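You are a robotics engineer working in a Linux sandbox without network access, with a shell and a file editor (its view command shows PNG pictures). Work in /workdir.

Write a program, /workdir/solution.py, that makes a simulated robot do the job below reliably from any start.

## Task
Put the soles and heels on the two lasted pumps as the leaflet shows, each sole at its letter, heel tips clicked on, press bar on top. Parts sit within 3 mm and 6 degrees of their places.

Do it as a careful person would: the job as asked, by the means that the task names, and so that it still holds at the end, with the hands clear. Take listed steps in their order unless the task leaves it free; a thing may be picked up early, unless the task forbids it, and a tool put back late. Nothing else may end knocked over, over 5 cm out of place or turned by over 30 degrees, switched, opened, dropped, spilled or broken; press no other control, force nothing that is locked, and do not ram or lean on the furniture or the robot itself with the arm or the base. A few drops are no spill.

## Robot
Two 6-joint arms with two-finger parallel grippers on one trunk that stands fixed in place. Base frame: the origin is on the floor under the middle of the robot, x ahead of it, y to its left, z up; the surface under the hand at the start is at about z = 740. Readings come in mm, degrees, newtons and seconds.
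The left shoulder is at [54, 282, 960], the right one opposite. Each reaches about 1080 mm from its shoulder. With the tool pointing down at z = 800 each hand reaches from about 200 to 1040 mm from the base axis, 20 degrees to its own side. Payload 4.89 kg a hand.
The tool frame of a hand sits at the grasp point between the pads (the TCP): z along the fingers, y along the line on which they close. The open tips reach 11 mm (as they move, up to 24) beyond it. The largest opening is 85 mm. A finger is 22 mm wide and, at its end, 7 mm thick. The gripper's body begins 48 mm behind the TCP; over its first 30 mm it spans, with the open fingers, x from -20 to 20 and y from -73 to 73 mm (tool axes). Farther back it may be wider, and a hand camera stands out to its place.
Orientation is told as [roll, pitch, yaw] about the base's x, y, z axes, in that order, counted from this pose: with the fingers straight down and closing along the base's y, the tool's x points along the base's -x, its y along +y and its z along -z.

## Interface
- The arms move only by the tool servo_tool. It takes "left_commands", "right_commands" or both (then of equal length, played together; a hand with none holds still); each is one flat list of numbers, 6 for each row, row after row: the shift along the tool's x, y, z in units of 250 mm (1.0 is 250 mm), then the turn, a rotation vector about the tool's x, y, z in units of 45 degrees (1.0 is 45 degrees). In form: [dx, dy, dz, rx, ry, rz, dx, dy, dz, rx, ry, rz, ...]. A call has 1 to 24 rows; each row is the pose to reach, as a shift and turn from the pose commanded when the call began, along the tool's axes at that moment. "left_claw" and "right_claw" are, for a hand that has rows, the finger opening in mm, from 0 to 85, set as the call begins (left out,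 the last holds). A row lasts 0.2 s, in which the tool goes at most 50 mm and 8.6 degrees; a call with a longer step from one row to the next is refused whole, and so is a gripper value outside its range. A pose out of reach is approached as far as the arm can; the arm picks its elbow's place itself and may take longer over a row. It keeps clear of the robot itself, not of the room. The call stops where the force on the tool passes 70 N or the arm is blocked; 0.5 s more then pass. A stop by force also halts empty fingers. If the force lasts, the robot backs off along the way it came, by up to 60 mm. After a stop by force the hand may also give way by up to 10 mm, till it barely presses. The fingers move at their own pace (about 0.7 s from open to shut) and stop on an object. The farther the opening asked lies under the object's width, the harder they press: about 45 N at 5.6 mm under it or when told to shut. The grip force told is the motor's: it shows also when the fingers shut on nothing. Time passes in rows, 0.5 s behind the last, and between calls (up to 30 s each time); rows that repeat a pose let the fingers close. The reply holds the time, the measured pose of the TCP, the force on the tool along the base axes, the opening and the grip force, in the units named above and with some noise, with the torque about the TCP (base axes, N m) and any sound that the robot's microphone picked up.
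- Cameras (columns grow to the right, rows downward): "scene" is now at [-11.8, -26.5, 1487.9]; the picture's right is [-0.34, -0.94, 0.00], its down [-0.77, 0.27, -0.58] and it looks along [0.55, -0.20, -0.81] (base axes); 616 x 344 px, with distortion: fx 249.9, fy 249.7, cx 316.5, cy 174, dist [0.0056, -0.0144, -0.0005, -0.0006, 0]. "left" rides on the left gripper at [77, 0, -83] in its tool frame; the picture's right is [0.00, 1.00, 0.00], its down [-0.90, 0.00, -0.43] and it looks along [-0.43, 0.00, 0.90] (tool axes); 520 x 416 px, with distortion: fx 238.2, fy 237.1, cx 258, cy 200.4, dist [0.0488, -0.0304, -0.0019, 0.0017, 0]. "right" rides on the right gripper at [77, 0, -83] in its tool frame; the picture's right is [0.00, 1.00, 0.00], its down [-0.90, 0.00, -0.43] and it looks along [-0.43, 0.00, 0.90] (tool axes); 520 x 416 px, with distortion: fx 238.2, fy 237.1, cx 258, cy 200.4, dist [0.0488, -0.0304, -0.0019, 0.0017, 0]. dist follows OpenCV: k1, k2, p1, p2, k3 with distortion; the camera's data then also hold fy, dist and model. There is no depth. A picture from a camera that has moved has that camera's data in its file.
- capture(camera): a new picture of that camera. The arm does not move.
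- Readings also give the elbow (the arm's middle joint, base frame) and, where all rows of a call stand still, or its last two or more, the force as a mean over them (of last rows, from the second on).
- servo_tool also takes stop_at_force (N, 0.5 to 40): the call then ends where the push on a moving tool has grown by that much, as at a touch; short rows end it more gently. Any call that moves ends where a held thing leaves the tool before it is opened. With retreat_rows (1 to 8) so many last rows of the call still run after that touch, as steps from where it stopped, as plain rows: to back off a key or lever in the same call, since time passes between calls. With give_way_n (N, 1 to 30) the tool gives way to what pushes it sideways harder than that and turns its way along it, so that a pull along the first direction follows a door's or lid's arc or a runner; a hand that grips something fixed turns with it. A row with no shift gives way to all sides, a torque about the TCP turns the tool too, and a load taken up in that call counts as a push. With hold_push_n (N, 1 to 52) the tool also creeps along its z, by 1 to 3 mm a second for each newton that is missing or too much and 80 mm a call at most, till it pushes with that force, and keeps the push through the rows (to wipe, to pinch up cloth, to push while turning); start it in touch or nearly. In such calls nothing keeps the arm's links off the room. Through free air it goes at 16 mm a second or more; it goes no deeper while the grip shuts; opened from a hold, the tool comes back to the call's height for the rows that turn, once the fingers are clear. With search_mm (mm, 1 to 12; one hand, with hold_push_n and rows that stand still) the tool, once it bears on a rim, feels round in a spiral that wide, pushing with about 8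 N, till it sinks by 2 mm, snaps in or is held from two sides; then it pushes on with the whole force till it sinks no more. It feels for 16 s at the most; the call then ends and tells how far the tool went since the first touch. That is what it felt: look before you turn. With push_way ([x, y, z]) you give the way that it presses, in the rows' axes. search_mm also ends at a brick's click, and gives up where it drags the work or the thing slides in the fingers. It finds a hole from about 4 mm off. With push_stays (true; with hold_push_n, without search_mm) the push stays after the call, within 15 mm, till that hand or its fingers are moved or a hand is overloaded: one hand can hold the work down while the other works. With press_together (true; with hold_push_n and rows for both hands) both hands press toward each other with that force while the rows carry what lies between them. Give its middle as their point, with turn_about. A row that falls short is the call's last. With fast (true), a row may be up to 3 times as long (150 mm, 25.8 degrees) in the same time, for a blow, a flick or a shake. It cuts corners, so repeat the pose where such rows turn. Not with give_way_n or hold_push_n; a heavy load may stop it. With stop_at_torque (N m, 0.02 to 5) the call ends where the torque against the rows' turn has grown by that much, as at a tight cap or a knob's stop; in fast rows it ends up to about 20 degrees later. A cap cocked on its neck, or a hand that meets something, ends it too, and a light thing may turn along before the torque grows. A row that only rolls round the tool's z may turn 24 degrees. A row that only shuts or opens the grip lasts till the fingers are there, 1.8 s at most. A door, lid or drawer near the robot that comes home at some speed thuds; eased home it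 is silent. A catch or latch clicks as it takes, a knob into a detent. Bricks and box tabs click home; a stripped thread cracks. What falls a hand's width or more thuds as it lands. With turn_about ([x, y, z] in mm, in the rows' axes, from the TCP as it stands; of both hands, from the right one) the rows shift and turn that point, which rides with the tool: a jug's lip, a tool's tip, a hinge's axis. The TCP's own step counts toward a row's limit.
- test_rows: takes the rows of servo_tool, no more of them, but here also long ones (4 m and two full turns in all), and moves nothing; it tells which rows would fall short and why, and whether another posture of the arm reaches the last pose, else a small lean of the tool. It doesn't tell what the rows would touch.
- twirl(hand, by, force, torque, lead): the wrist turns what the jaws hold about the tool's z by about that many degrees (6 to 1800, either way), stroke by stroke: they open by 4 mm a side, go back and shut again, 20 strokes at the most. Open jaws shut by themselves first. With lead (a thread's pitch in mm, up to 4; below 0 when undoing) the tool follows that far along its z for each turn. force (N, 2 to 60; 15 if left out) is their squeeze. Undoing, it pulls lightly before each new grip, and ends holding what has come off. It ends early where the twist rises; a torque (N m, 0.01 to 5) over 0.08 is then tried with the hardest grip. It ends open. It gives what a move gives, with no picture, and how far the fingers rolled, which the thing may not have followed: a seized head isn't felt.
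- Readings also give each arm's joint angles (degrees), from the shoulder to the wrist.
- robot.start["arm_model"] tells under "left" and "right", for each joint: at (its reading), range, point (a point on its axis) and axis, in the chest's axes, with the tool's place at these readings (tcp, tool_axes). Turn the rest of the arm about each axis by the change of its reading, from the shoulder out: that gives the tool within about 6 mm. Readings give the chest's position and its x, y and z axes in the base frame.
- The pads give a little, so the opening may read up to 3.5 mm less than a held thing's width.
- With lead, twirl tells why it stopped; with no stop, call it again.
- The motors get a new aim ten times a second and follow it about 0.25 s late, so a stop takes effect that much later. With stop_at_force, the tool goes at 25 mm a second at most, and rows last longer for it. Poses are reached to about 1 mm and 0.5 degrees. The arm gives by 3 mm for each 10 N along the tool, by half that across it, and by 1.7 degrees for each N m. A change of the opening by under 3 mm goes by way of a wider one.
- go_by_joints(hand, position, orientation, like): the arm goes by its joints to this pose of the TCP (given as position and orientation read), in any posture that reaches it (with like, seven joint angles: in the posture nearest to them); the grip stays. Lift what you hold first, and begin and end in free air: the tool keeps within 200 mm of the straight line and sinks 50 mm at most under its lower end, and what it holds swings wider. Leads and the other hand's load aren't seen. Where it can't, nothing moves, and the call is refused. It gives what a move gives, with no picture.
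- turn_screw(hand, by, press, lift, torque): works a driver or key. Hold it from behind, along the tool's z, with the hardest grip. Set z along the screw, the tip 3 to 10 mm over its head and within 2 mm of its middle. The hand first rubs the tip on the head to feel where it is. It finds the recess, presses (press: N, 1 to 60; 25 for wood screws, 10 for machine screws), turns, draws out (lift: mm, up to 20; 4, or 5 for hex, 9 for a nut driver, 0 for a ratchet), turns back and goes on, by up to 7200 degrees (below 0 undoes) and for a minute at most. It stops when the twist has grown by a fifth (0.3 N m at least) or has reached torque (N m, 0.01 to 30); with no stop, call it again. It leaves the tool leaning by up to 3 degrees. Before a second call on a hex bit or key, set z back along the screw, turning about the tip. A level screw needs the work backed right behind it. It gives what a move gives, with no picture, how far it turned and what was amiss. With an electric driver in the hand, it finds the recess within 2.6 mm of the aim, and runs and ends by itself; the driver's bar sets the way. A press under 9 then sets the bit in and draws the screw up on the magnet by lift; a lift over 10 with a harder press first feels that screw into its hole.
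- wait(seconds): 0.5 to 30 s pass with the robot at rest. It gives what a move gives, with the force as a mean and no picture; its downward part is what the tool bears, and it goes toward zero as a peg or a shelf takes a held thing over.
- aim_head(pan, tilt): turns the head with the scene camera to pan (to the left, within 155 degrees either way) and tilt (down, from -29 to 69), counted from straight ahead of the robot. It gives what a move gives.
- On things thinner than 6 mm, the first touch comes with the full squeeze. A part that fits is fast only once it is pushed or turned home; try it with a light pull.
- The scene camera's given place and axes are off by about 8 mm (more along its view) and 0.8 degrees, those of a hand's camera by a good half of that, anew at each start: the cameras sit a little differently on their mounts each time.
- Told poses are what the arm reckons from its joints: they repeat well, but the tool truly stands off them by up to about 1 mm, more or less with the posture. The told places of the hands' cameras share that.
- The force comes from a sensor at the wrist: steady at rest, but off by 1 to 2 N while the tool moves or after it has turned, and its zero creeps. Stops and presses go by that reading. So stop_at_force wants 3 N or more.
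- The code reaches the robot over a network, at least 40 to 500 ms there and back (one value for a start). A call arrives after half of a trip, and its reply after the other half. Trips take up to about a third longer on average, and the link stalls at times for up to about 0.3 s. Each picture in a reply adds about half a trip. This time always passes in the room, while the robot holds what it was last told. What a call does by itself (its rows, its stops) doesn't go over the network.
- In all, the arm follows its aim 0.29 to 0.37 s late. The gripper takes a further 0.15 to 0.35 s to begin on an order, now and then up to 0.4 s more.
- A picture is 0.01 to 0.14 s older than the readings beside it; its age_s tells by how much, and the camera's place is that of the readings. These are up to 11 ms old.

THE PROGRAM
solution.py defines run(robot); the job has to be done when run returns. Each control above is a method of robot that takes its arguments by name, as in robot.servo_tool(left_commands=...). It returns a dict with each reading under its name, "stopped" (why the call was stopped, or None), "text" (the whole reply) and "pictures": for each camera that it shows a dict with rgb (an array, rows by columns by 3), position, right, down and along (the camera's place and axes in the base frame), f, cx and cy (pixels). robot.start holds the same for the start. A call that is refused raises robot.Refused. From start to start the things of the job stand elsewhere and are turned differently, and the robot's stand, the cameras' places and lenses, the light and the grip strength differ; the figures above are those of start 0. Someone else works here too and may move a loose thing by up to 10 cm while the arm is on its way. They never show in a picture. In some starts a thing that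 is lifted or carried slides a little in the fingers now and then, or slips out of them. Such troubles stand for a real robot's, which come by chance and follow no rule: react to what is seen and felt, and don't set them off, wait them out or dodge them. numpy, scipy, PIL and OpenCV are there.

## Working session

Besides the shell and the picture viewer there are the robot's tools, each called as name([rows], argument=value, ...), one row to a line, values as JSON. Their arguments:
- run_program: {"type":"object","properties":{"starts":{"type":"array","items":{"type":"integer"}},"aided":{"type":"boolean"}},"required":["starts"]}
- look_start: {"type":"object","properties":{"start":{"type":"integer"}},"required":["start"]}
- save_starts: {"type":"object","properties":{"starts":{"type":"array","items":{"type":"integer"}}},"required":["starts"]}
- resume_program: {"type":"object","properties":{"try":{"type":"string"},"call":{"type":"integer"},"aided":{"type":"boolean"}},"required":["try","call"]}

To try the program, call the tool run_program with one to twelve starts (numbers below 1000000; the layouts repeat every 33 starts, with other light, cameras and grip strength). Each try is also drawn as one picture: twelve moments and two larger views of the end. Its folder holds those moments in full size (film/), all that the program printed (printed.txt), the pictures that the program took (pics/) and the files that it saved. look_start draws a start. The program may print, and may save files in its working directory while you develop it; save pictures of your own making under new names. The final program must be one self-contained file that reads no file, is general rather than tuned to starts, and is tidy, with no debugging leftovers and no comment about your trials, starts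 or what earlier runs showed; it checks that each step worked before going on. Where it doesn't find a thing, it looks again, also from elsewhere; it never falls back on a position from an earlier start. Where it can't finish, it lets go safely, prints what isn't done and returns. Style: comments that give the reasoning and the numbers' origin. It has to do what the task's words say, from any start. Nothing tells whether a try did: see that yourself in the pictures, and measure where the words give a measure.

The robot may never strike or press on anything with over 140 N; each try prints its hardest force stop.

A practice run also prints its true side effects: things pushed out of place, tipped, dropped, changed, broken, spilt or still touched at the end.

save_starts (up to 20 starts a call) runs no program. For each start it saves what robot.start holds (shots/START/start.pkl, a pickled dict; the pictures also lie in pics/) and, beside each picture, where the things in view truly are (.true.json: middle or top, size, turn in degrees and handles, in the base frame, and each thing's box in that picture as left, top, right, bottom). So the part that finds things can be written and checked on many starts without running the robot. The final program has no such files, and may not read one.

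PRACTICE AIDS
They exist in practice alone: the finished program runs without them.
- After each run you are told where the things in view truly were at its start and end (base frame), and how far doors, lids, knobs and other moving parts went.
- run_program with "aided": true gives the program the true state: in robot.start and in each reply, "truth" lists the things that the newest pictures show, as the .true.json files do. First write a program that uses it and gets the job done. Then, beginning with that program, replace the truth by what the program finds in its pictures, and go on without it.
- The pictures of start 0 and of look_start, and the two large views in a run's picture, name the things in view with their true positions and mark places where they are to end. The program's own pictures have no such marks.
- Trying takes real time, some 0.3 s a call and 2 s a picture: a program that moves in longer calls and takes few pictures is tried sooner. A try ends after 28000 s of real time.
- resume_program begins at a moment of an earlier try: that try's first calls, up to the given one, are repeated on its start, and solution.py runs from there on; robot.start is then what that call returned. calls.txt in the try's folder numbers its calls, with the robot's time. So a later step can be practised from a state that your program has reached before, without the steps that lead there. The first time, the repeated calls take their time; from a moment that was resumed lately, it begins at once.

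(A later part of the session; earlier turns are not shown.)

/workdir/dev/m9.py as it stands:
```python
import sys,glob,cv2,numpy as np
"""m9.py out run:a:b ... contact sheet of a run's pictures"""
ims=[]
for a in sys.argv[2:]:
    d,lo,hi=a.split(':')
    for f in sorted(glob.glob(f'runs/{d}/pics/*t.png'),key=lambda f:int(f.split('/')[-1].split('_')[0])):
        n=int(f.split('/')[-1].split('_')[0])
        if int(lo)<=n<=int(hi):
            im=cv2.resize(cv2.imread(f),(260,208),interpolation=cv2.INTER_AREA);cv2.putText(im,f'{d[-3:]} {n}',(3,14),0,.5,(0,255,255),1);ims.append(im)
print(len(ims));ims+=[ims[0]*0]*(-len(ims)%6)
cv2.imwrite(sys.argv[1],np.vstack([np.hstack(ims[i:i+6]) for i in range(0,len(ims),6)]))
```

run_program(starts=[413,414,415,416,417,418,419,420,421,422,423,424])

```text
start 413: the program ran to its end; ended at 1488 s after 766 calls; force stops 0; side effects: none; picture: runs/051_start413/film.png
truly, at the start (base frame, mm): steel shank middle [424.0, 43.0, 752.0], turned -176.0 degrees; cork filler middle [777.0, 113.0, 755.0], turned -89.0 degrees; left outsole middle [728.0, 35.0, 774.0], turned -89.0 degrees; grip pad middle [855.0, 115.0, 756.0], turned -89.0 degrees; heel block middle [307.0, 86.0, 748.0], turned -16.0 degrees; heel trim middle [683.0, 189.0, 756.0], turned -89.0 degrees; heel lift middle [480.0, 192.0, 746.0], turned 78.0 degrees; steel shank middle [627.0, -591.0, 758.0], turned 147.0 degrees; cork filler middle [653.0, -543.0, 758.0], turned -90.0 degrees; right outsole middle [606.0, -460.0, 774.0], turned -93.0 degrees; grip pad middle [731.0, -543.0, 756.0], turned -93.0 degrees; heel block middle [430.0, -626.0, 753.0], turned 15.0 degrees; heel trim middle [558.0, -613.0, 756.0], turned -93.0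 degrees; heel lift middle [773.0, -448.0, 751.0], turned 84.0 degrees; press bar middle [385.0, -170.0, 758.0], turned 65.0 degrees; heel tip middle [851.0, 193.0, 758.0], turned -89.0 degrees
truly, at the end (base frame, mm): left outsole middle [682.0, -157.0, 855.0], turned -90.0 degrees; grip pad middle [750.0, -158.0, 876.0], turned -89.0 degrees; heel block middle [586.0, -164.0, 846.0], turned -90.0 degrees; heel trim middle [586.0, -164.0, 856.0], turned -90.0 degrees; heel lift middle [587.0, -164.0, 864.0], turned -90.0 degrees; right outsole middle [682.0, -283.0, 855.0], turned -90.0 degrees; grip pad middle [751.0, -283.0, 876.0], turned -90.0 degrees; heel block middle [587.0, -276.0, 846.0], turned -89.0 degrees; heel trim middle [587.0, -276.0, 856.0], turned -90.0 degrees; heel lift middle [587.0, -276.0, 864.0], turned -90.0 degrees; press bar middle [750.0, -220.0, 897.0], turned 90.0 degrees; heel tip middle [587.0, -164.0, 874.0], turned -91.0 degrees; heel tip middle [587.0, -276.0, 874.0], turned -90.0 degrees; black polish tin middle [513.0, 385.0, 751.0], turned -90.0 degrees; parts board middle [604.0, -533.0, 765.0], turned -93.0 degrees
grip pad on pump L: the left hand did not get there: stopped in row 8 (left hand): the held thing left the tool; the commanded pose is now the measured one
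heel lift on pump L: the right hand did not get there: stopped in row 19 (right hand): the held thing left the tool; the commanded pose is now the measured one
heel tip on pump L: the heel tip is not where it was seen
heel tip on pump L: the left hand did not get there: stopped in row 9 (left hand): the held thing left the tool; the commanded pose is now the measured one
All parts are on.

start 414: the program ran to its end; ended at 1372 s after 637 calls; force stops 0; side effects: none; picture: runs/051_start414/film.png
truly, at the start (base frame, mm): steel shank middle [580.0, 23.0, 758.0], turned -100.0 degrees; cork filler middle [767.0, -43.0, 755.0], turned -90.0 degrees; left outsole middle [559.0, -137.0, 758.0], turned 96.0 degrees; grip pad middle [845.0, -43.0, 756.0], turned -90.0 degrees; heel block middle [458.0, 98.0, 748.0], turned 156.0 degrees; heel trim middle [674.0, 35.0, 756.0], turned -90.0 degrees; heel lift middle [350.0, -63.0, 746.0], turned -169.0 degrees; steel shank middle [651.0, -701.0, 762.0], turned 53.0 degrees; cork filler middle [693.0, -609.0, 755.0], turned -90.0 degrees; right outsole middle [406.0, -354.0, 748.0], turned 1.0 degrees; grip pad middle [771.0, -609.0, 756.0], turned -90.0 degrees; heel block middle [396.0, -556.0, 748.0], turned -28.0 degrees; heel trim middle [601.0, -687.0, 756.0], turned -90.0 degrees; heel lift middle [888.0, -695.0, 746.0], turned 166.0 degrees; press bar middle [482.0, -335.0, 758.0], turned -93.0 degrees; heel tip middle [842.0, 35.0, 758.0], turned -90.0 degrees
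truly, at the end (base frame, mm): left outsole middle [682.0, -258.0, 855.0], turned -90.0 degrees; grip pad middle [751.0, -258.0, 876.0], turned -91.0 degrees; heel block middle [586.0, -264.0, 846.0], turned -90.0 degrees; heel trim middle [587.0, -263.0, 856.0], turned -89.0 degrees; heel lift middle [586.0, -263.0, 864.0], turned -90.0 degrees; right outsole middle [682.0, -383.0, 855.0], turned -90.0 degrees; grip pad middle [751.0, -382.0, 876.0], turned -90.0 degrees; heel block middle [586.0, -376.0, 846.0], turned -90.0 degrees; heel trim middle [587.0, -376.0, 856.0], turned -90.0 degrees; heel lift middle [587.0, -375.0, 864.0], turned -90.0 degrees; press bar middle [750.0, -321.0, 897.0], turned -90.0 degrees; heel tip middle [587.0, -264.0, 874.0], turned -90.0 degrees; heel tip middle [587.0, -376.0, 874.0], turned -90.0 degrees
All parts are on.

start 415: the program ran to its end; ended at 1343 s after 746 calls; force stops 0; side effects: none; picture: runs/051_start415/film.png
truly, at the start (base frame, mm): steel shank middle [677.0, 147.0, 770.0], turned -9.0 degrees; cork filler middle [764.0, 62.0, 755.0], turned -100.0 degrees; left outsole middle [701.0, -5.0, 774.0], turned -100.0 degrees; grip pad middle [841.0, 48.0, 756.0], turned -100.0 degrees; heel block middle [771.0, 136.0, 754.0], turned -80.0 degrees; heel trim middle [687.0, 155.0, 756.0], turned -100.0 degrees; heel lift middle [413.0, 55.0, 746.0], turned 15.0 degrees; steel shank middle [530.0, -598.0, 758.0], turned 10.0 degrees; cork filler middle [683.0, -496.0, 755.0], turned -91.0 degrees; right outsole middle [633.0, -419.0, 774.0], turned -91.0 degrees; grip pad middle [761.0, -497.0, 756.0], turned -91.0 degrees; heel block middle [389.0, -338.0, 748.0], turned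 -150.0 degrees; heel trim middle [590.0, -573.0, 756.0], turned -91.0 degrees; heel lift middle [672.0, -670.0, 746.0], turned 100.0 degrees; press bar middle [376.0, -184.0, 758.0], turned -38.0 degrees; heel tip middle [853.0, 125.0, 758.0], turned -100.0 degrees
truly, at the end (base frame, mm): left outsole middle [682.0, -157.0, 855.0], turned -90.0 degrees; grip pad middle [750.0, -158.0, 876.0], turned -91.0 degrees; heel block middle [586.0, -163.0, 846.0], turned -90.0 degrees; heel trim middle [587.0, -276.0, 856.0], turned -91.0 degrees; heel lift middle [587.0, -164.0, 864.0], turned -91.0 degrees; right outsole middle [682.0, -283.0, 855.0], turned -90.0 degrees; grip pad middle [750.0, -281.0, 876.0], turned -90.0 degrees; heel block middle [586.0, -276.0, 846.0], turned -90.0 degrees; heel trim middle [587.0, -164.0, 856.0], turned -92.0 degrees; heel lift middle [586.0, -276.0, 864.0], turned -90.0 degrees; press bar middle [749.0, -220.0, 897.0], turned -90.0 degrees; heel tip middle [587.0, -164.0, 874.0], turned -89.0 degrees; heel tip middle [587.0, -276.0, 874.0], turned -90.0 degrees; black polish tin middle [513.0, 385.0, 751.0], turned -90.0 degrees
All parts are on.

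start 416: the program ran to its end; ended at 1342 s after 678 calls; force stops 0; side effects: none; picture: runs/051_start416/film.png
truly, at the start (base frame, mm): steel shank middle [484.0, 25.0, 752.0], turned -95.0 degrees; cork filler middle [694.0, -132.0, 755.0], turned -90.0 degrees; left outsole middle [602.0, -166.0, 767.0], turned -86.0 degrees; grip pad middle [772.0, -132.0, 756.0], turned -90.0 degrees; heel block middle [390.0, -235.0, 748.0], turned -55.0 degrees; heel trim middle [602.0, -54.0, 756.0], turned -90.0 degrees; heel lift middle [486.0, -30.0, 752.0], turned -174.0 degrees; steel shank middle [663.0, -702.0, 772.0], turned -90.0 degrees; right outsole middle [593.0, -610.0, 750.0], turned -93.0 degrees; grip pad middle [866.0, -700.0, 756.0], turned -90.0 degrees; heel block middle [602.0, -835.0, 752.0], turned 86.0 degrees; heel trim middle [696.0, -779.0, 756.0], turned -90.0 degrees; heel lift middle [801.0, -854.0, 746.0], turned -176.0 degrees; press bar middle [368.0, -418.0, 758.0], turned 138.0 degrees; heel tip middle [770.0, -54.0, 758.0], turned -90.0 degrees; brown polish tin middle [513.0, 100.0, 751.0], turned -90.0 degrees
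truly, at the end (base frame, mm): steel shank middle [637.0, -363.0, 850.0], turned -90.0 degrees; left outsole middle [682.0, -353.0, 856.0], turned -88.0 degrees; grip pad middle [750.0, -350.0, 876.0], turned -87.0 degrees; heel block middle [587.0, -363.0, 846.0], turned -90.0 degrees; heel trim middle [587.0, -364.0, 856.0], turned -90.0 degrees; heel lift middle [586.0, -364.0, 864.0], turned -90.0 degrees; right outsole middle [682.0, -483.0, 855.0], turned -90.0 degrees; grip pad middle [751.0, -483.0, 876.0], turned -91.0 degrees; heel block middle [587.0, -476.0, 846.0], turned -90.0 degrees; heel trim middle [587.0, -476.0, 856.0], turned -90.0 degrees; heel lift middle [587.0, -476.0, 864.0], turned -90.0 degrees; press bar middle [751.0, -420.0, 897.0], turned 90.0 degrees; heel tip middle [587.0, -364.0, 874.0], turned -89.0 degrees; heel tip middle [587.0, -476.0, 874.0], turned -89.0 degrees
heel tip on pump L: it doesn't sit right, and has to come off again
All parts are on.

start 417: the program ran to its end; ended at 1397 s after 718 calls; force stops 0; side effects: none; picture: runs/051_start417/film.png
truly, at the start (base frame, mm): steel shank middle [551.0, -279.0, 762.0], turned 158.0 degrees; cork filler middle [693.0, 69.0, 755.0], turned -90.0 degrees; left outsole middle [642.0, -8.0, 774.0], turned -90.0 degrees; grip pad middle [771.0, 69.0, 756.0], turned -90.0 degrees; heel block middle [368.0, 3.0, 748.0], turned -11.0 degrees; heel trim middle [601.0, 147.0, 756.0], turned -90.0 degrees; heel lift middle [622.0, 228.0, 746.0], turned -145.0 degrees; steel shank middle [490.0, -679.0, 752.0], turned 96.0 degrees; cork filler middle [788.0, -513.0, 755.0], turned -88.0 degrees; right outsole middle [395.0, -176.0, 748.0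], turned -11.0 degrees; grip pad middle [866.0, -510.0, 756.0], turned -88.0 degrees; heel block middle [455.0, -470.0, 748.0], turned -89.0 degrees; heel trim middle [699.0, -594.0, 756.0], turned -88.0 degrees; heel lift middle [633.0, -479.0, 752.0], turned 122.0 degrees; press bar middle [481.0, -220.0, 758.0], turned -90.0 degrees; heel tip middle [769.0, 147.0, 758.0], turned -90.0 degrees
truly, at the end (base frame, mm): left outsole middle [682.0, -158.0, 855.0], turned -91.0 degrees; grip pad middle [750.0, -160.0, 876.0], turned -90.0 degrees; heel block middle [586.0, -164.0, 846.0], turned -90.0 degrees; heel trim middle [586.0, -164.0, 856.0], turned -90.0 degrees; heel lift middle [587.0, -164.0, 864.0], turned -90.0 degrees; right outsole middle [682.0, -283.0, 855.0], turned -90.0 degrees; grip pad middle [750.0, -283.0, 876.0], turned -92.0 degrees; heel block middle [587.0, -276.0, 846.0], turned -90.0 degrees; heel trim middle [587.0, -276.0, 856.0], turned -90.0 degrees; heel lift middle [587.0, -276.0, 864.0], turned -91.0 degrees; press bar middle [751.0, -220.0, 897.0], turned -90.0 degrees; heel tip middle [587.0, -164.0, 874.0], turned -90.0 degrees; heel tip middle [587.0, -276.0, 874.0], turned -90.0 degrees; black polish tin middle [513.0, 385.0, 751.0], turned -90.0 degrees
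steel shank on pump R: the fingers did not close on the steel shank as they should
All parts are on.

start 418: the program ran to its end; ended at 1440 s after 658 calls; force stops 0; side effects: none; picture: runs/051_start418/film.png
truly, at the start (base frame, mm): steel shank middle [579.0, 60.0, 772.0], turned -91.0 degrees; cork filler middle [705.0, 57.0, 755.0], turned -91.0 degrees; left outsole middle [652.0, -19.0, 774.0], turned -91.0 degrees; grip pad middle [783.0, 55.0, 756.0], turned -91.0 degrees; heel block middle [372.0, 39.0, 748.0], turned -22.0 degrees; heel trim middle [614.0, 137.0, 756.0], turned -91.0 degrees; heel lift middle [593.0, 234.0, 746.0], turned 148.0 degrees; steel shank middle [600.0, -630.0, 758.0], turned -149.0 degrees; cork filler middle [739.0, -552.0, 755.0], turned -93.0 degrees; right outsole middle [692.0, -472.0, 774.0], turned -93.0 degrees; grip pad middle [817.0, -556.0, 756.0], turned -93.0 degrees; heel block middle [423.0, -482.0, 748.0], turned 22.0 degrees; heel trim middle [642.0, -624.0, 756.0], turned -93.0 degrees; heel lift middle [418.0, -590.0, 746.0], turned 42.0 degrees; press bar middle [350.0, -271.0, 758.0], turned -65.0 degrees; heel tip middle [782.0, 133.0, 758.0], turned -91.0 degrees
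truly, at the end (base frame, mm): left outsole middle [682.0, -157.0, 855.0], turned -90.0 degrees; grip pad middle [751.0, -157.0, 876.0], turned -90.0 degrees; heel block middle [586.0, -164.0, 846.0], turned -90.0 degrees; heel trim middle [586.0, -164.0, 856.0], turned -90.0 degrees; heel lift middle [587.0, -164.0, 864.0], turned -90.0 degrees; right outsole middle [682.0, -282.0, 855.0], turned -89.0 degrees; grip pad middle [750.0, -281.0, 876.0], turned -89.0 degrees; heel block middle [586.0, -275.0, 846.0], turned -89.0 degrees; heel trim middle [587.0, -276.0, 856.0], turned -90.0 degrees; heel lift middle [587.0, -276.0, 864.0], turned -90.0 degrees; press bar middle [751.0, -221.0, 897.0], turned 90.0 degrees; heel tip middle [587.0, -164.0, 874.0], turned -90.0 degrees; heel tip middle [587.0, -276.0, 874.0], turned -90.0 degrees; black polish tin middle [513.0, 385.0, 751.0], turned -90.0 degrees
heel block on pump L: the heel block slipped out
heel tip on pump L: the heel tip slipped out
All parts are on.

start 419: the program ran to its end; ended at 1522 s after 710 calls; force stops 0; side effects: none; picture: runs/051_start419/film.png
truly, at the start (base frame, mm): steel shank middle [458.0, 222.0, 752.0], turned -171.0 degrees; cork filler middle [693.0, 119.0, 755.0], turned -90.0 degrees; left outsole middle [610.0, 86.0, 773.0], turned -52.0 degrees; grip pad middle [771.0, 119.0, 756.0], turned -90.0 degrees; heel block middle [375.0, 40.0, 748.0], turned -108.0 degrees; heel trim middle [601.0, 197.0, 756.0], turned -90.0 degrees; heel lift middle [601.0, 284.0, 746.0], turned 27.0 degrees; steel shank middle [749.0, -311.0, 752.0], turned -87.0 degrees; cork filler middle [684.0, -448.0, 755.0], turned -89.0 degrees; right outsole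 middle [420.0, -358.0, 753.0], turned 89.0 degrees; grip pad middle [762.0, -447.0, 756.0], turned -89.0 degrees; heel block middle [518.0, -576.0, 753.0], turned 134.0 degrees; heel trim middle [592.0, -527.0, 756.0], turned -89.0 degrees; heel lift middle [624.0, -608.0, 746.0], turned 52.0 degrees; press bar middle [354.0, -145.0, 758.0], turned 45.0 degrees; heel tip middle [769.0, 197.0, 758.0], turned -90.0 degrees
truly, at the end (base frame, mm): left outsole middle [682.0, -108.0, 855.0], turned -90.0 degrees; grip pad middle [750.0, -108.0, 876.0], turned -91.0 degrees; heel block middle [586.0, -114.0, 846.0], turned -90.0 degrees; heel trim middle [587.0, -114.0, 856.0], turned -89.0 degrees; heel lift middle [587.0, -114.0, 864.0], turned -90.0 degrees; right outsole middle [682.0, -233.0, 855.0], turned -90.0 degrees; grip pad middle [751.0, -232.0, 876.0], turned -91.0 degrees; heel block middle [587.0, -225.0, 846.0], turned -90.0 degrees; heel trim middle [587.0, -226.0, 856.0], turned -90.0 degrees; heel lift middle [587.0, -226.0, 864.0], turned -90.0 degrees; press bar middle [751.0, -170.0, 897.0], turned 90.0 degrees; heel tip middle [587.0, -114.0, 874.0], turned -89.0 degrees; heel tip middle [587.0, -226.0, 874.0], turned -90.0 degrees; black polish tin middle [513.0, 435.0, 751.0], turned -90.0 degrees
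All parts are on.

start 420: the program ran to its end; ended at 1220 s after 691 calls; force stops 0; side effects: none; picture: runs/051_start420/film.png
truly, at the start (base frame, mm): steel shank middle [541.0, 126.0, 758.0], turned -153.0 degrees; cork filler middle [701.0, 65.0, 755.0], turned -91.0 degrees; left outsole middle [411.0, -63.0, 748.0], turned 67.0 degrees; grip pad middle [779.0, 64.0, 756.0], turned -91.0 degrees; heel block middle [424.0, 153.0, 748.0], turned 156.0 degrees; heel trim middle [609.0, 144.0, 756.0], turned -91.0 degrees; heel lift middle [888.0, 80.0, 746.0], turned 90.0 degrees; steel shank middle [403.0, -381.0, 752.0], turned -55.0 degrees; cork filler middle [697.0, -494.0, 755.0], turned -90.0 degrees; right outsole middle [646.0, -417.0, 774.0], turned -90.0 degrees; grip pad middle [775.0, -493.0, 756.0], turned -90.0 degrees; heel block middle [412.0, -493.0, 748.0], turned 69.0 degrees; heel trim middle [606.0, -572.0, 756.0], turned -90.0 degrees; heel lift middle [627.0, -656.0, 746.0], turned -101.0 degrees; press bar middle [369.0, -286.0, 758.0], turned -7.0 degrees; heel tip middle [777.0, 142.0, 758.0], turned -91.0 degrees
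truly, at the end (base frame, mm): left outsole middle [682.0, -157.0, 855.0], turned -90.0 degrees; grip pad middle [751.0, -158.0, 876.0], turned -91.0 degrees; heel block middle [587.0, -164.0, 846.0], turned -90.0 degrees; heel trim middle [586.0, -164.0, 856.0], turned -90.0 degrees; heel lift middle [587.0, -164.0, 864.0], turned -90.0 degrees; right outsole middle [682.0, -282.0, 855.0], turned -90.0 degrees; grip pad middle [750.0, -281.0, 876.0], turned -91.0 degrees; heel block middle [586.0, -276.0, 846.0], turned -90.0 degrees; heel trim middle [587.0, -275.0, 856.0], turned -90.0 degrees; heel lift middle [587.0, -276.0, 864.0], turned -90.0 degrees; press bar middle [750.0, -219.0, 897.0], turned 90.0 degrees; heel tip middle [587.0, -164.0, 874.0], turned -90.0 degrees; heel tip middle [587.0, -276.0, 874.0], turned -90.0 degrees; black polish tin middle [513.0, 385.0, 751.0], turned -90.0 degrees
heel block on pump L: the right hand did not get there: stopped in row 3 (right hand): the held thing left the tool; the commanded pose is now the measured one
All parts are on.

start 421: the program ran to its end; ended at 1573 s after 847 calls; force stops 0; side effects: none; picture: runs/051_start421/film.png
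truly, at the start (base frame, mm): steel shank middle [509.0, 38.0, 758.0], turned 88.0 degrees; cork filler middle [694.0, 17.0, 755.0], turned -91.0 degrees; left outsole middle [521.0, -151.0, 758.0], turned -4.0 degrees; grip pad middle [772.0, 16.0, 756.0], turned -91.0 degrees; heel block middle [933.0, 77.0, 748.0], turned 138.0 degrees; heel trim middle [602.0, 95.0, 756.0], turned -91.0 degrees; heel lift middle [570.0, 180.0, 746.0], turned -179.0 degrees; steel shank middle [467.0, -543.0, 753.0], turned -109.0 degrees; cork filler middle [725.0, -546.0, 755.0], turned -88.0 degrees; right outsole middle [672.0, -471.0, 774.0], turned -88.0 degrees; grip pad middle [803.0, -544.0, 756.0], turned -88.0 degrees; heel block middle [345.0, -649.0, 748.0], turned -86.0 degrees; heel trim middle [636.0, -627.0, 756.0], turned -88.0 degrees; heel lift middle [732.0, -702.0, 746.0], turned 85.0 degrees; press bar middle [389.0, -191.0, 758.0], turned 100.0 degrees; heel tip middle [770.0, 94.0, 758.0], turned -91.0 degrees
truly, at the end (base frame, mm): left outsole middle [682.0, -207.0, 855.0], turned -90.0 degrees; grip pad middle [750.0, -208.0, 876.0], turned -91.0 degrees; heel block middle [587.0, -213.0, 846.0], turned -90.0 degrees; heel trim middle [586.0, -214.0, 856.0], turned -90.0 degrees; heel lift middle [587.0, -214.0, 864.0], turned -90.0 degrees; right outsole middle [682.0, -332.0, 855.0], turned -90.0 degrees; grip pad middle [750.0, -332.0, 876.0], turned -90.0 degrees; heel block middle [587.0, -326.0, 846.0], turned -90.0 degrees; heel trim middle [586.0, -326.0, 856.0], turned -90.0 degrees; heel lift middle [587.0, -326.0, 864.0], turned -90.0 degrees; press bar middle [751.0, -270.0, 897.0], turned -90.0 degrees; heel tip middle [587.0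, -214.0, 874.0], turned -92.0 degrees; heel tip middle [587.0, -326.0, 874.0], turned -90.0 degrees
right outsole on pump R: the right outsole slipped out
right outsole on pump R: the right outsole slipped out
heel block on pump L: the left hand did not get there: stopped in row 14 (left hand): the held thing left the tool; the commanded pose is now the measured one
heel block on pump R: the heel block is not at its place
press bar: the press bar seems to have been moved
All parts are on.

start 422: the program ran to its end; ended at 1159 s after 663 calls; force stops 0; side effects: none; picture: runs/051_start422/film.png
truly, at the start (base frame, mm): steel shank middle [516.0, 68.0, 760.0], turned -131.0 degrees; cork filler middle [720.0, 90.0, 755.0], turned -101.0 degrees; left outsole middle [404.0, -171.0, 748.0], turned 178.0 degrees; grip pad middle [797.0, 76.0, 756.0], turned -101.0 degrees; heel block middle [521.0, 209.0, 753.0], turned -125.0 degrees; heel trim middle [644.0, 184.0, 756.0], turned -101.0 degrees; heel lift middle [786.0, -7.0, 752.0], turned -32.0 degrees; steel shank middle [415.0, -489.0, 752.0], turned 179.0 degrees; cork filler middle [695.0, -503.0, 755.0], turned -91.0 degrees; right outsole middle [645.0, -425.0, 774.0], turned -91.0 degrees; grip pad middle [773.0, -503.0, 756.0], turned -91.0 degrees; heel block middle [678.0, -577.0, 754.0], turned 24.0 degrees; heel trim middle [602.0, -580.0, 756.0], turned -91.0 degrees; heel lift middle [678.0, -664.0, 746.0], turned -2.0 degrees; press bar middle [483.0, -205.0, 758.0], turned -88.0 degrees; heel tip middle [809.0, 153.0, 758.0], turned -101.0 degrees
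truly, at the end (base frame, mm): left outsole middle [682.0, -157.0, 855.0], turned -90.0 degrees; grip pad middle [750.0, -157.0, 876.0], turned -89.0 degrees; heel block middle [587.0, -164.0, 846.0], turned -90.0 degrees; heel trim middle [587.0, -164.0, 856.0], turned -90.0 degrees; heel lift middle [586.0, -164.0, 864.0], turned -89.0 degrees; right outsole middle [682.0, -283.0, 855.0], turned -90.0 degrees; grip pad middle [751.0, -282.0, 876.0], turned -90.0 degrees; heel block middle [586.0, -276.0, 846.0], turned -90.0 degrees; heel trim middle [587.0, -276.0, 856.0], turned -89.0 degrees; heel lift middle [587.0, -276.0, 864.0], turned -90.0 degrees; press bar middle [751.0, -220.0, 897.0], turned -90.0 degrees; heel tip middle [587.0, -164.0, 874.0], turned -89.0 degrees; heel tip middle [587.0, -276.0, 874.0], turned -90.0 degrees; black polish tin middle [513.0, 385.0, 751.0], turned -90.0 degrees
All parts are on.

start 423: the program ran to its end; ended at 1202 s after 720 calls; force stops 0; side effects: none; picture: runs/051_start423/film.png
truly, at the start (base frame, mm): steel shank middle [587.0, 94.0, 758.0], turned -83.0 degrees; cork filler middle [698.0, 56.0, 755.0], turned -90.0 degrees; left outsole middle [648.0, -22.0, 774.0], turned -90.0 degrees; grip pad middle [776.0, 56.0, 756.0], turned -90.0 degrees; heel block middle [323.0, 20.0, 748.0], turned 29.0 degrees; heel trim middle [606.0, 133.0, 756.0], turned -90.0 degrees; heel lift middle [609.0, 242.0, 746.0], turned 27.0 degrees; steel shank middle [464.0, -424.0, 752.0], turned -13.0 degrees; cork filler middle [693.0, -509.0, 755.0], turned -90.0 degrees; right outsole middle [642.0, -432.0, 774.0], turned -90.0 degrees; grip pad middle [771.0, -509.0, 756.0], turned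 -90.0 degrees; heel block middle [751.0, -667.0, 748.0], turned -177.0 degrees; heel trim middle [601.0, -587.0, 756.0], turned -90.0 degrees; heel lift middle [578.0, -506.0, 752.0], turned -86.0 degrees; press bar middle [383.0, -228.0, 758.0], turned -129.0 degrees; heel tip middle [774.0, 134.0, 758.0], turned -90.0 degrees
truly, at the end (base frame, mm): left outsole middle [682.0, -158.0, 855.0], turned -90.0 degrees; grip pad middle [750.0, -159.0, 876.0], turned -92.0 degrees; heel block middle [586.0, -164.0, 846.0], turned -90.0 degrees; heel trim middle [587.0, -164.0, 856.0], turned -90.0 degrees; heel lift middle [586.0, -164.0, 864.0], turned -90.0 degrees; right outsole middle [682.0, -283.0, 855.0], turned -90.0 degrees; grip pad middle [751.0, -284.0, 876.0], turned -91.0 degrees; heel block middle [586.0, -276.0, 846.0], turned -90.0 degrees; heel trim middle [587.0, -276.0, 856.0], turned -90.0 degrees; heel lift middle [587.0, -276.0, 864.0], turned -90.0 degrees; press bar middle [751.0, -220.0, 897.0], turned 90.0 degrees; heel tip middle [587.0, -164.0, 874.0], turned -91.0 degrees; heel tip middle [587.0, -276.0, 874.0], turned -90.0 degrees; black polish tin middle [513.0, 385.0, 751.0], turned -90.0 degrees
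All parts are on.

start 424: the program ran to its end; ended at 1146 s after 609 calls; force stops 0; side effects: none; picture: runs/051_start424/film.png
truly, at the start (base frame, mm): steel shank middle [402.0, -92.0, 752.0], turned -170.0 degrees; cork filler middle [693.0, 119.0, 755.0], turned -90.0 degrees; left outsole middle [440.0, 95.0, 758.0], turned 115.0 degrees; grip pad middle [771.0, 119.0, 756.0], turned -90.0 degrees; heel block middle [607.0, 283.0, 748.0], turned -125.0 degrees; heel trim middle [601.0, 197.0, 756.0], turned -90.0 degrees; heel lift middle [426.0, 279.0, 746.0], turned 113.0 degrees; steel shank middle [397.0, -305.0, 752.0], turned -46.0 degrees; cork filler middle [715.0, -452.0, 755.0], turned -82.0 degrees; right outsole middle [653.0, -383.0, 774.0], turned -82.0 degrees; grip pad middle [792.0, -441.0, 756.0], turned -82.0 degrees; heel block middle [413.0, -566.0, 748.0], turned -53.0 degrees; heel trim middle [634.0, -543.0, 756.0], turned -82.0 degrees; heel lift middle [349.0, -469.0, 746.0], turned -63.0 degrees; press bar middle [477.0, -160.0, 758.0], turned -90.0 degrees; heel tip middle [769.0, 197.0, 758.0], turned -90.0 degrees
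truly, at the end (base frame, mm): left outsole middle [682.0, -107.0, 855.0], turned -90.0 degrees; grip pad middle [749.0, -106.0, 876.0], turned -87.0 degrees; heel block middle [586.0, -114.0, 846.0], turned -90.0 degrees; heel trim middle [587.0, -114.0, 856.0], turned -89.0 degrees; heel lift middle [586.0, -113.0, 864.0], turned -90.0 degrees; right outsole middle [682.0, -232.0, 855.0], turned -90.0 degrees; grip pad middle [749.0, -231.0, 876.0], turned -90.0 degrees; heel block middle [586.0, -226.0, 846.0], turned -90.0 degrees; heel trim middle [587.0, -225.0, 856.0], turned -90.0 degrees; heel lift middle [586.0, -225.0, 864.0], turned -90.0 degrees; press bar middle [751.0, -169.0, 897.0], turned -90.0 degrees; heel tip middle [587.0, -114.0, 874.0], turned -89.0 degrees; heel tip middle [587.0, -226.0, 874.0], turned -90.0 degrees; black polish tin middle [513.0, 435.0, 751.0], turned -90.0 degrees
All parts are on.
```

```bash
cd /workdir
ls src; wc -l src/*; python dev/m9.py dev/a.png 051_start416:230:400
```

```text
a_base.py
b_shapes.py
c_work.py
d_vision.py
e_scan.py
f_arm.py
g_world.py
h_look.py
i_grip.py
j_handle.py
k_job.py
    89 src/a_base.py
    94 src/b_shapes.py
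   277 src/c_work.py
   355 src/d_vision.py
   196 src/e_scan.py
   131 src/f_arm.py
   179 src/g_world.py
   177 src/h_look.py
   313 src/i_grip.py
   177 src/j_handle.py
   249 src/k_job.py
  2237 total
42
```

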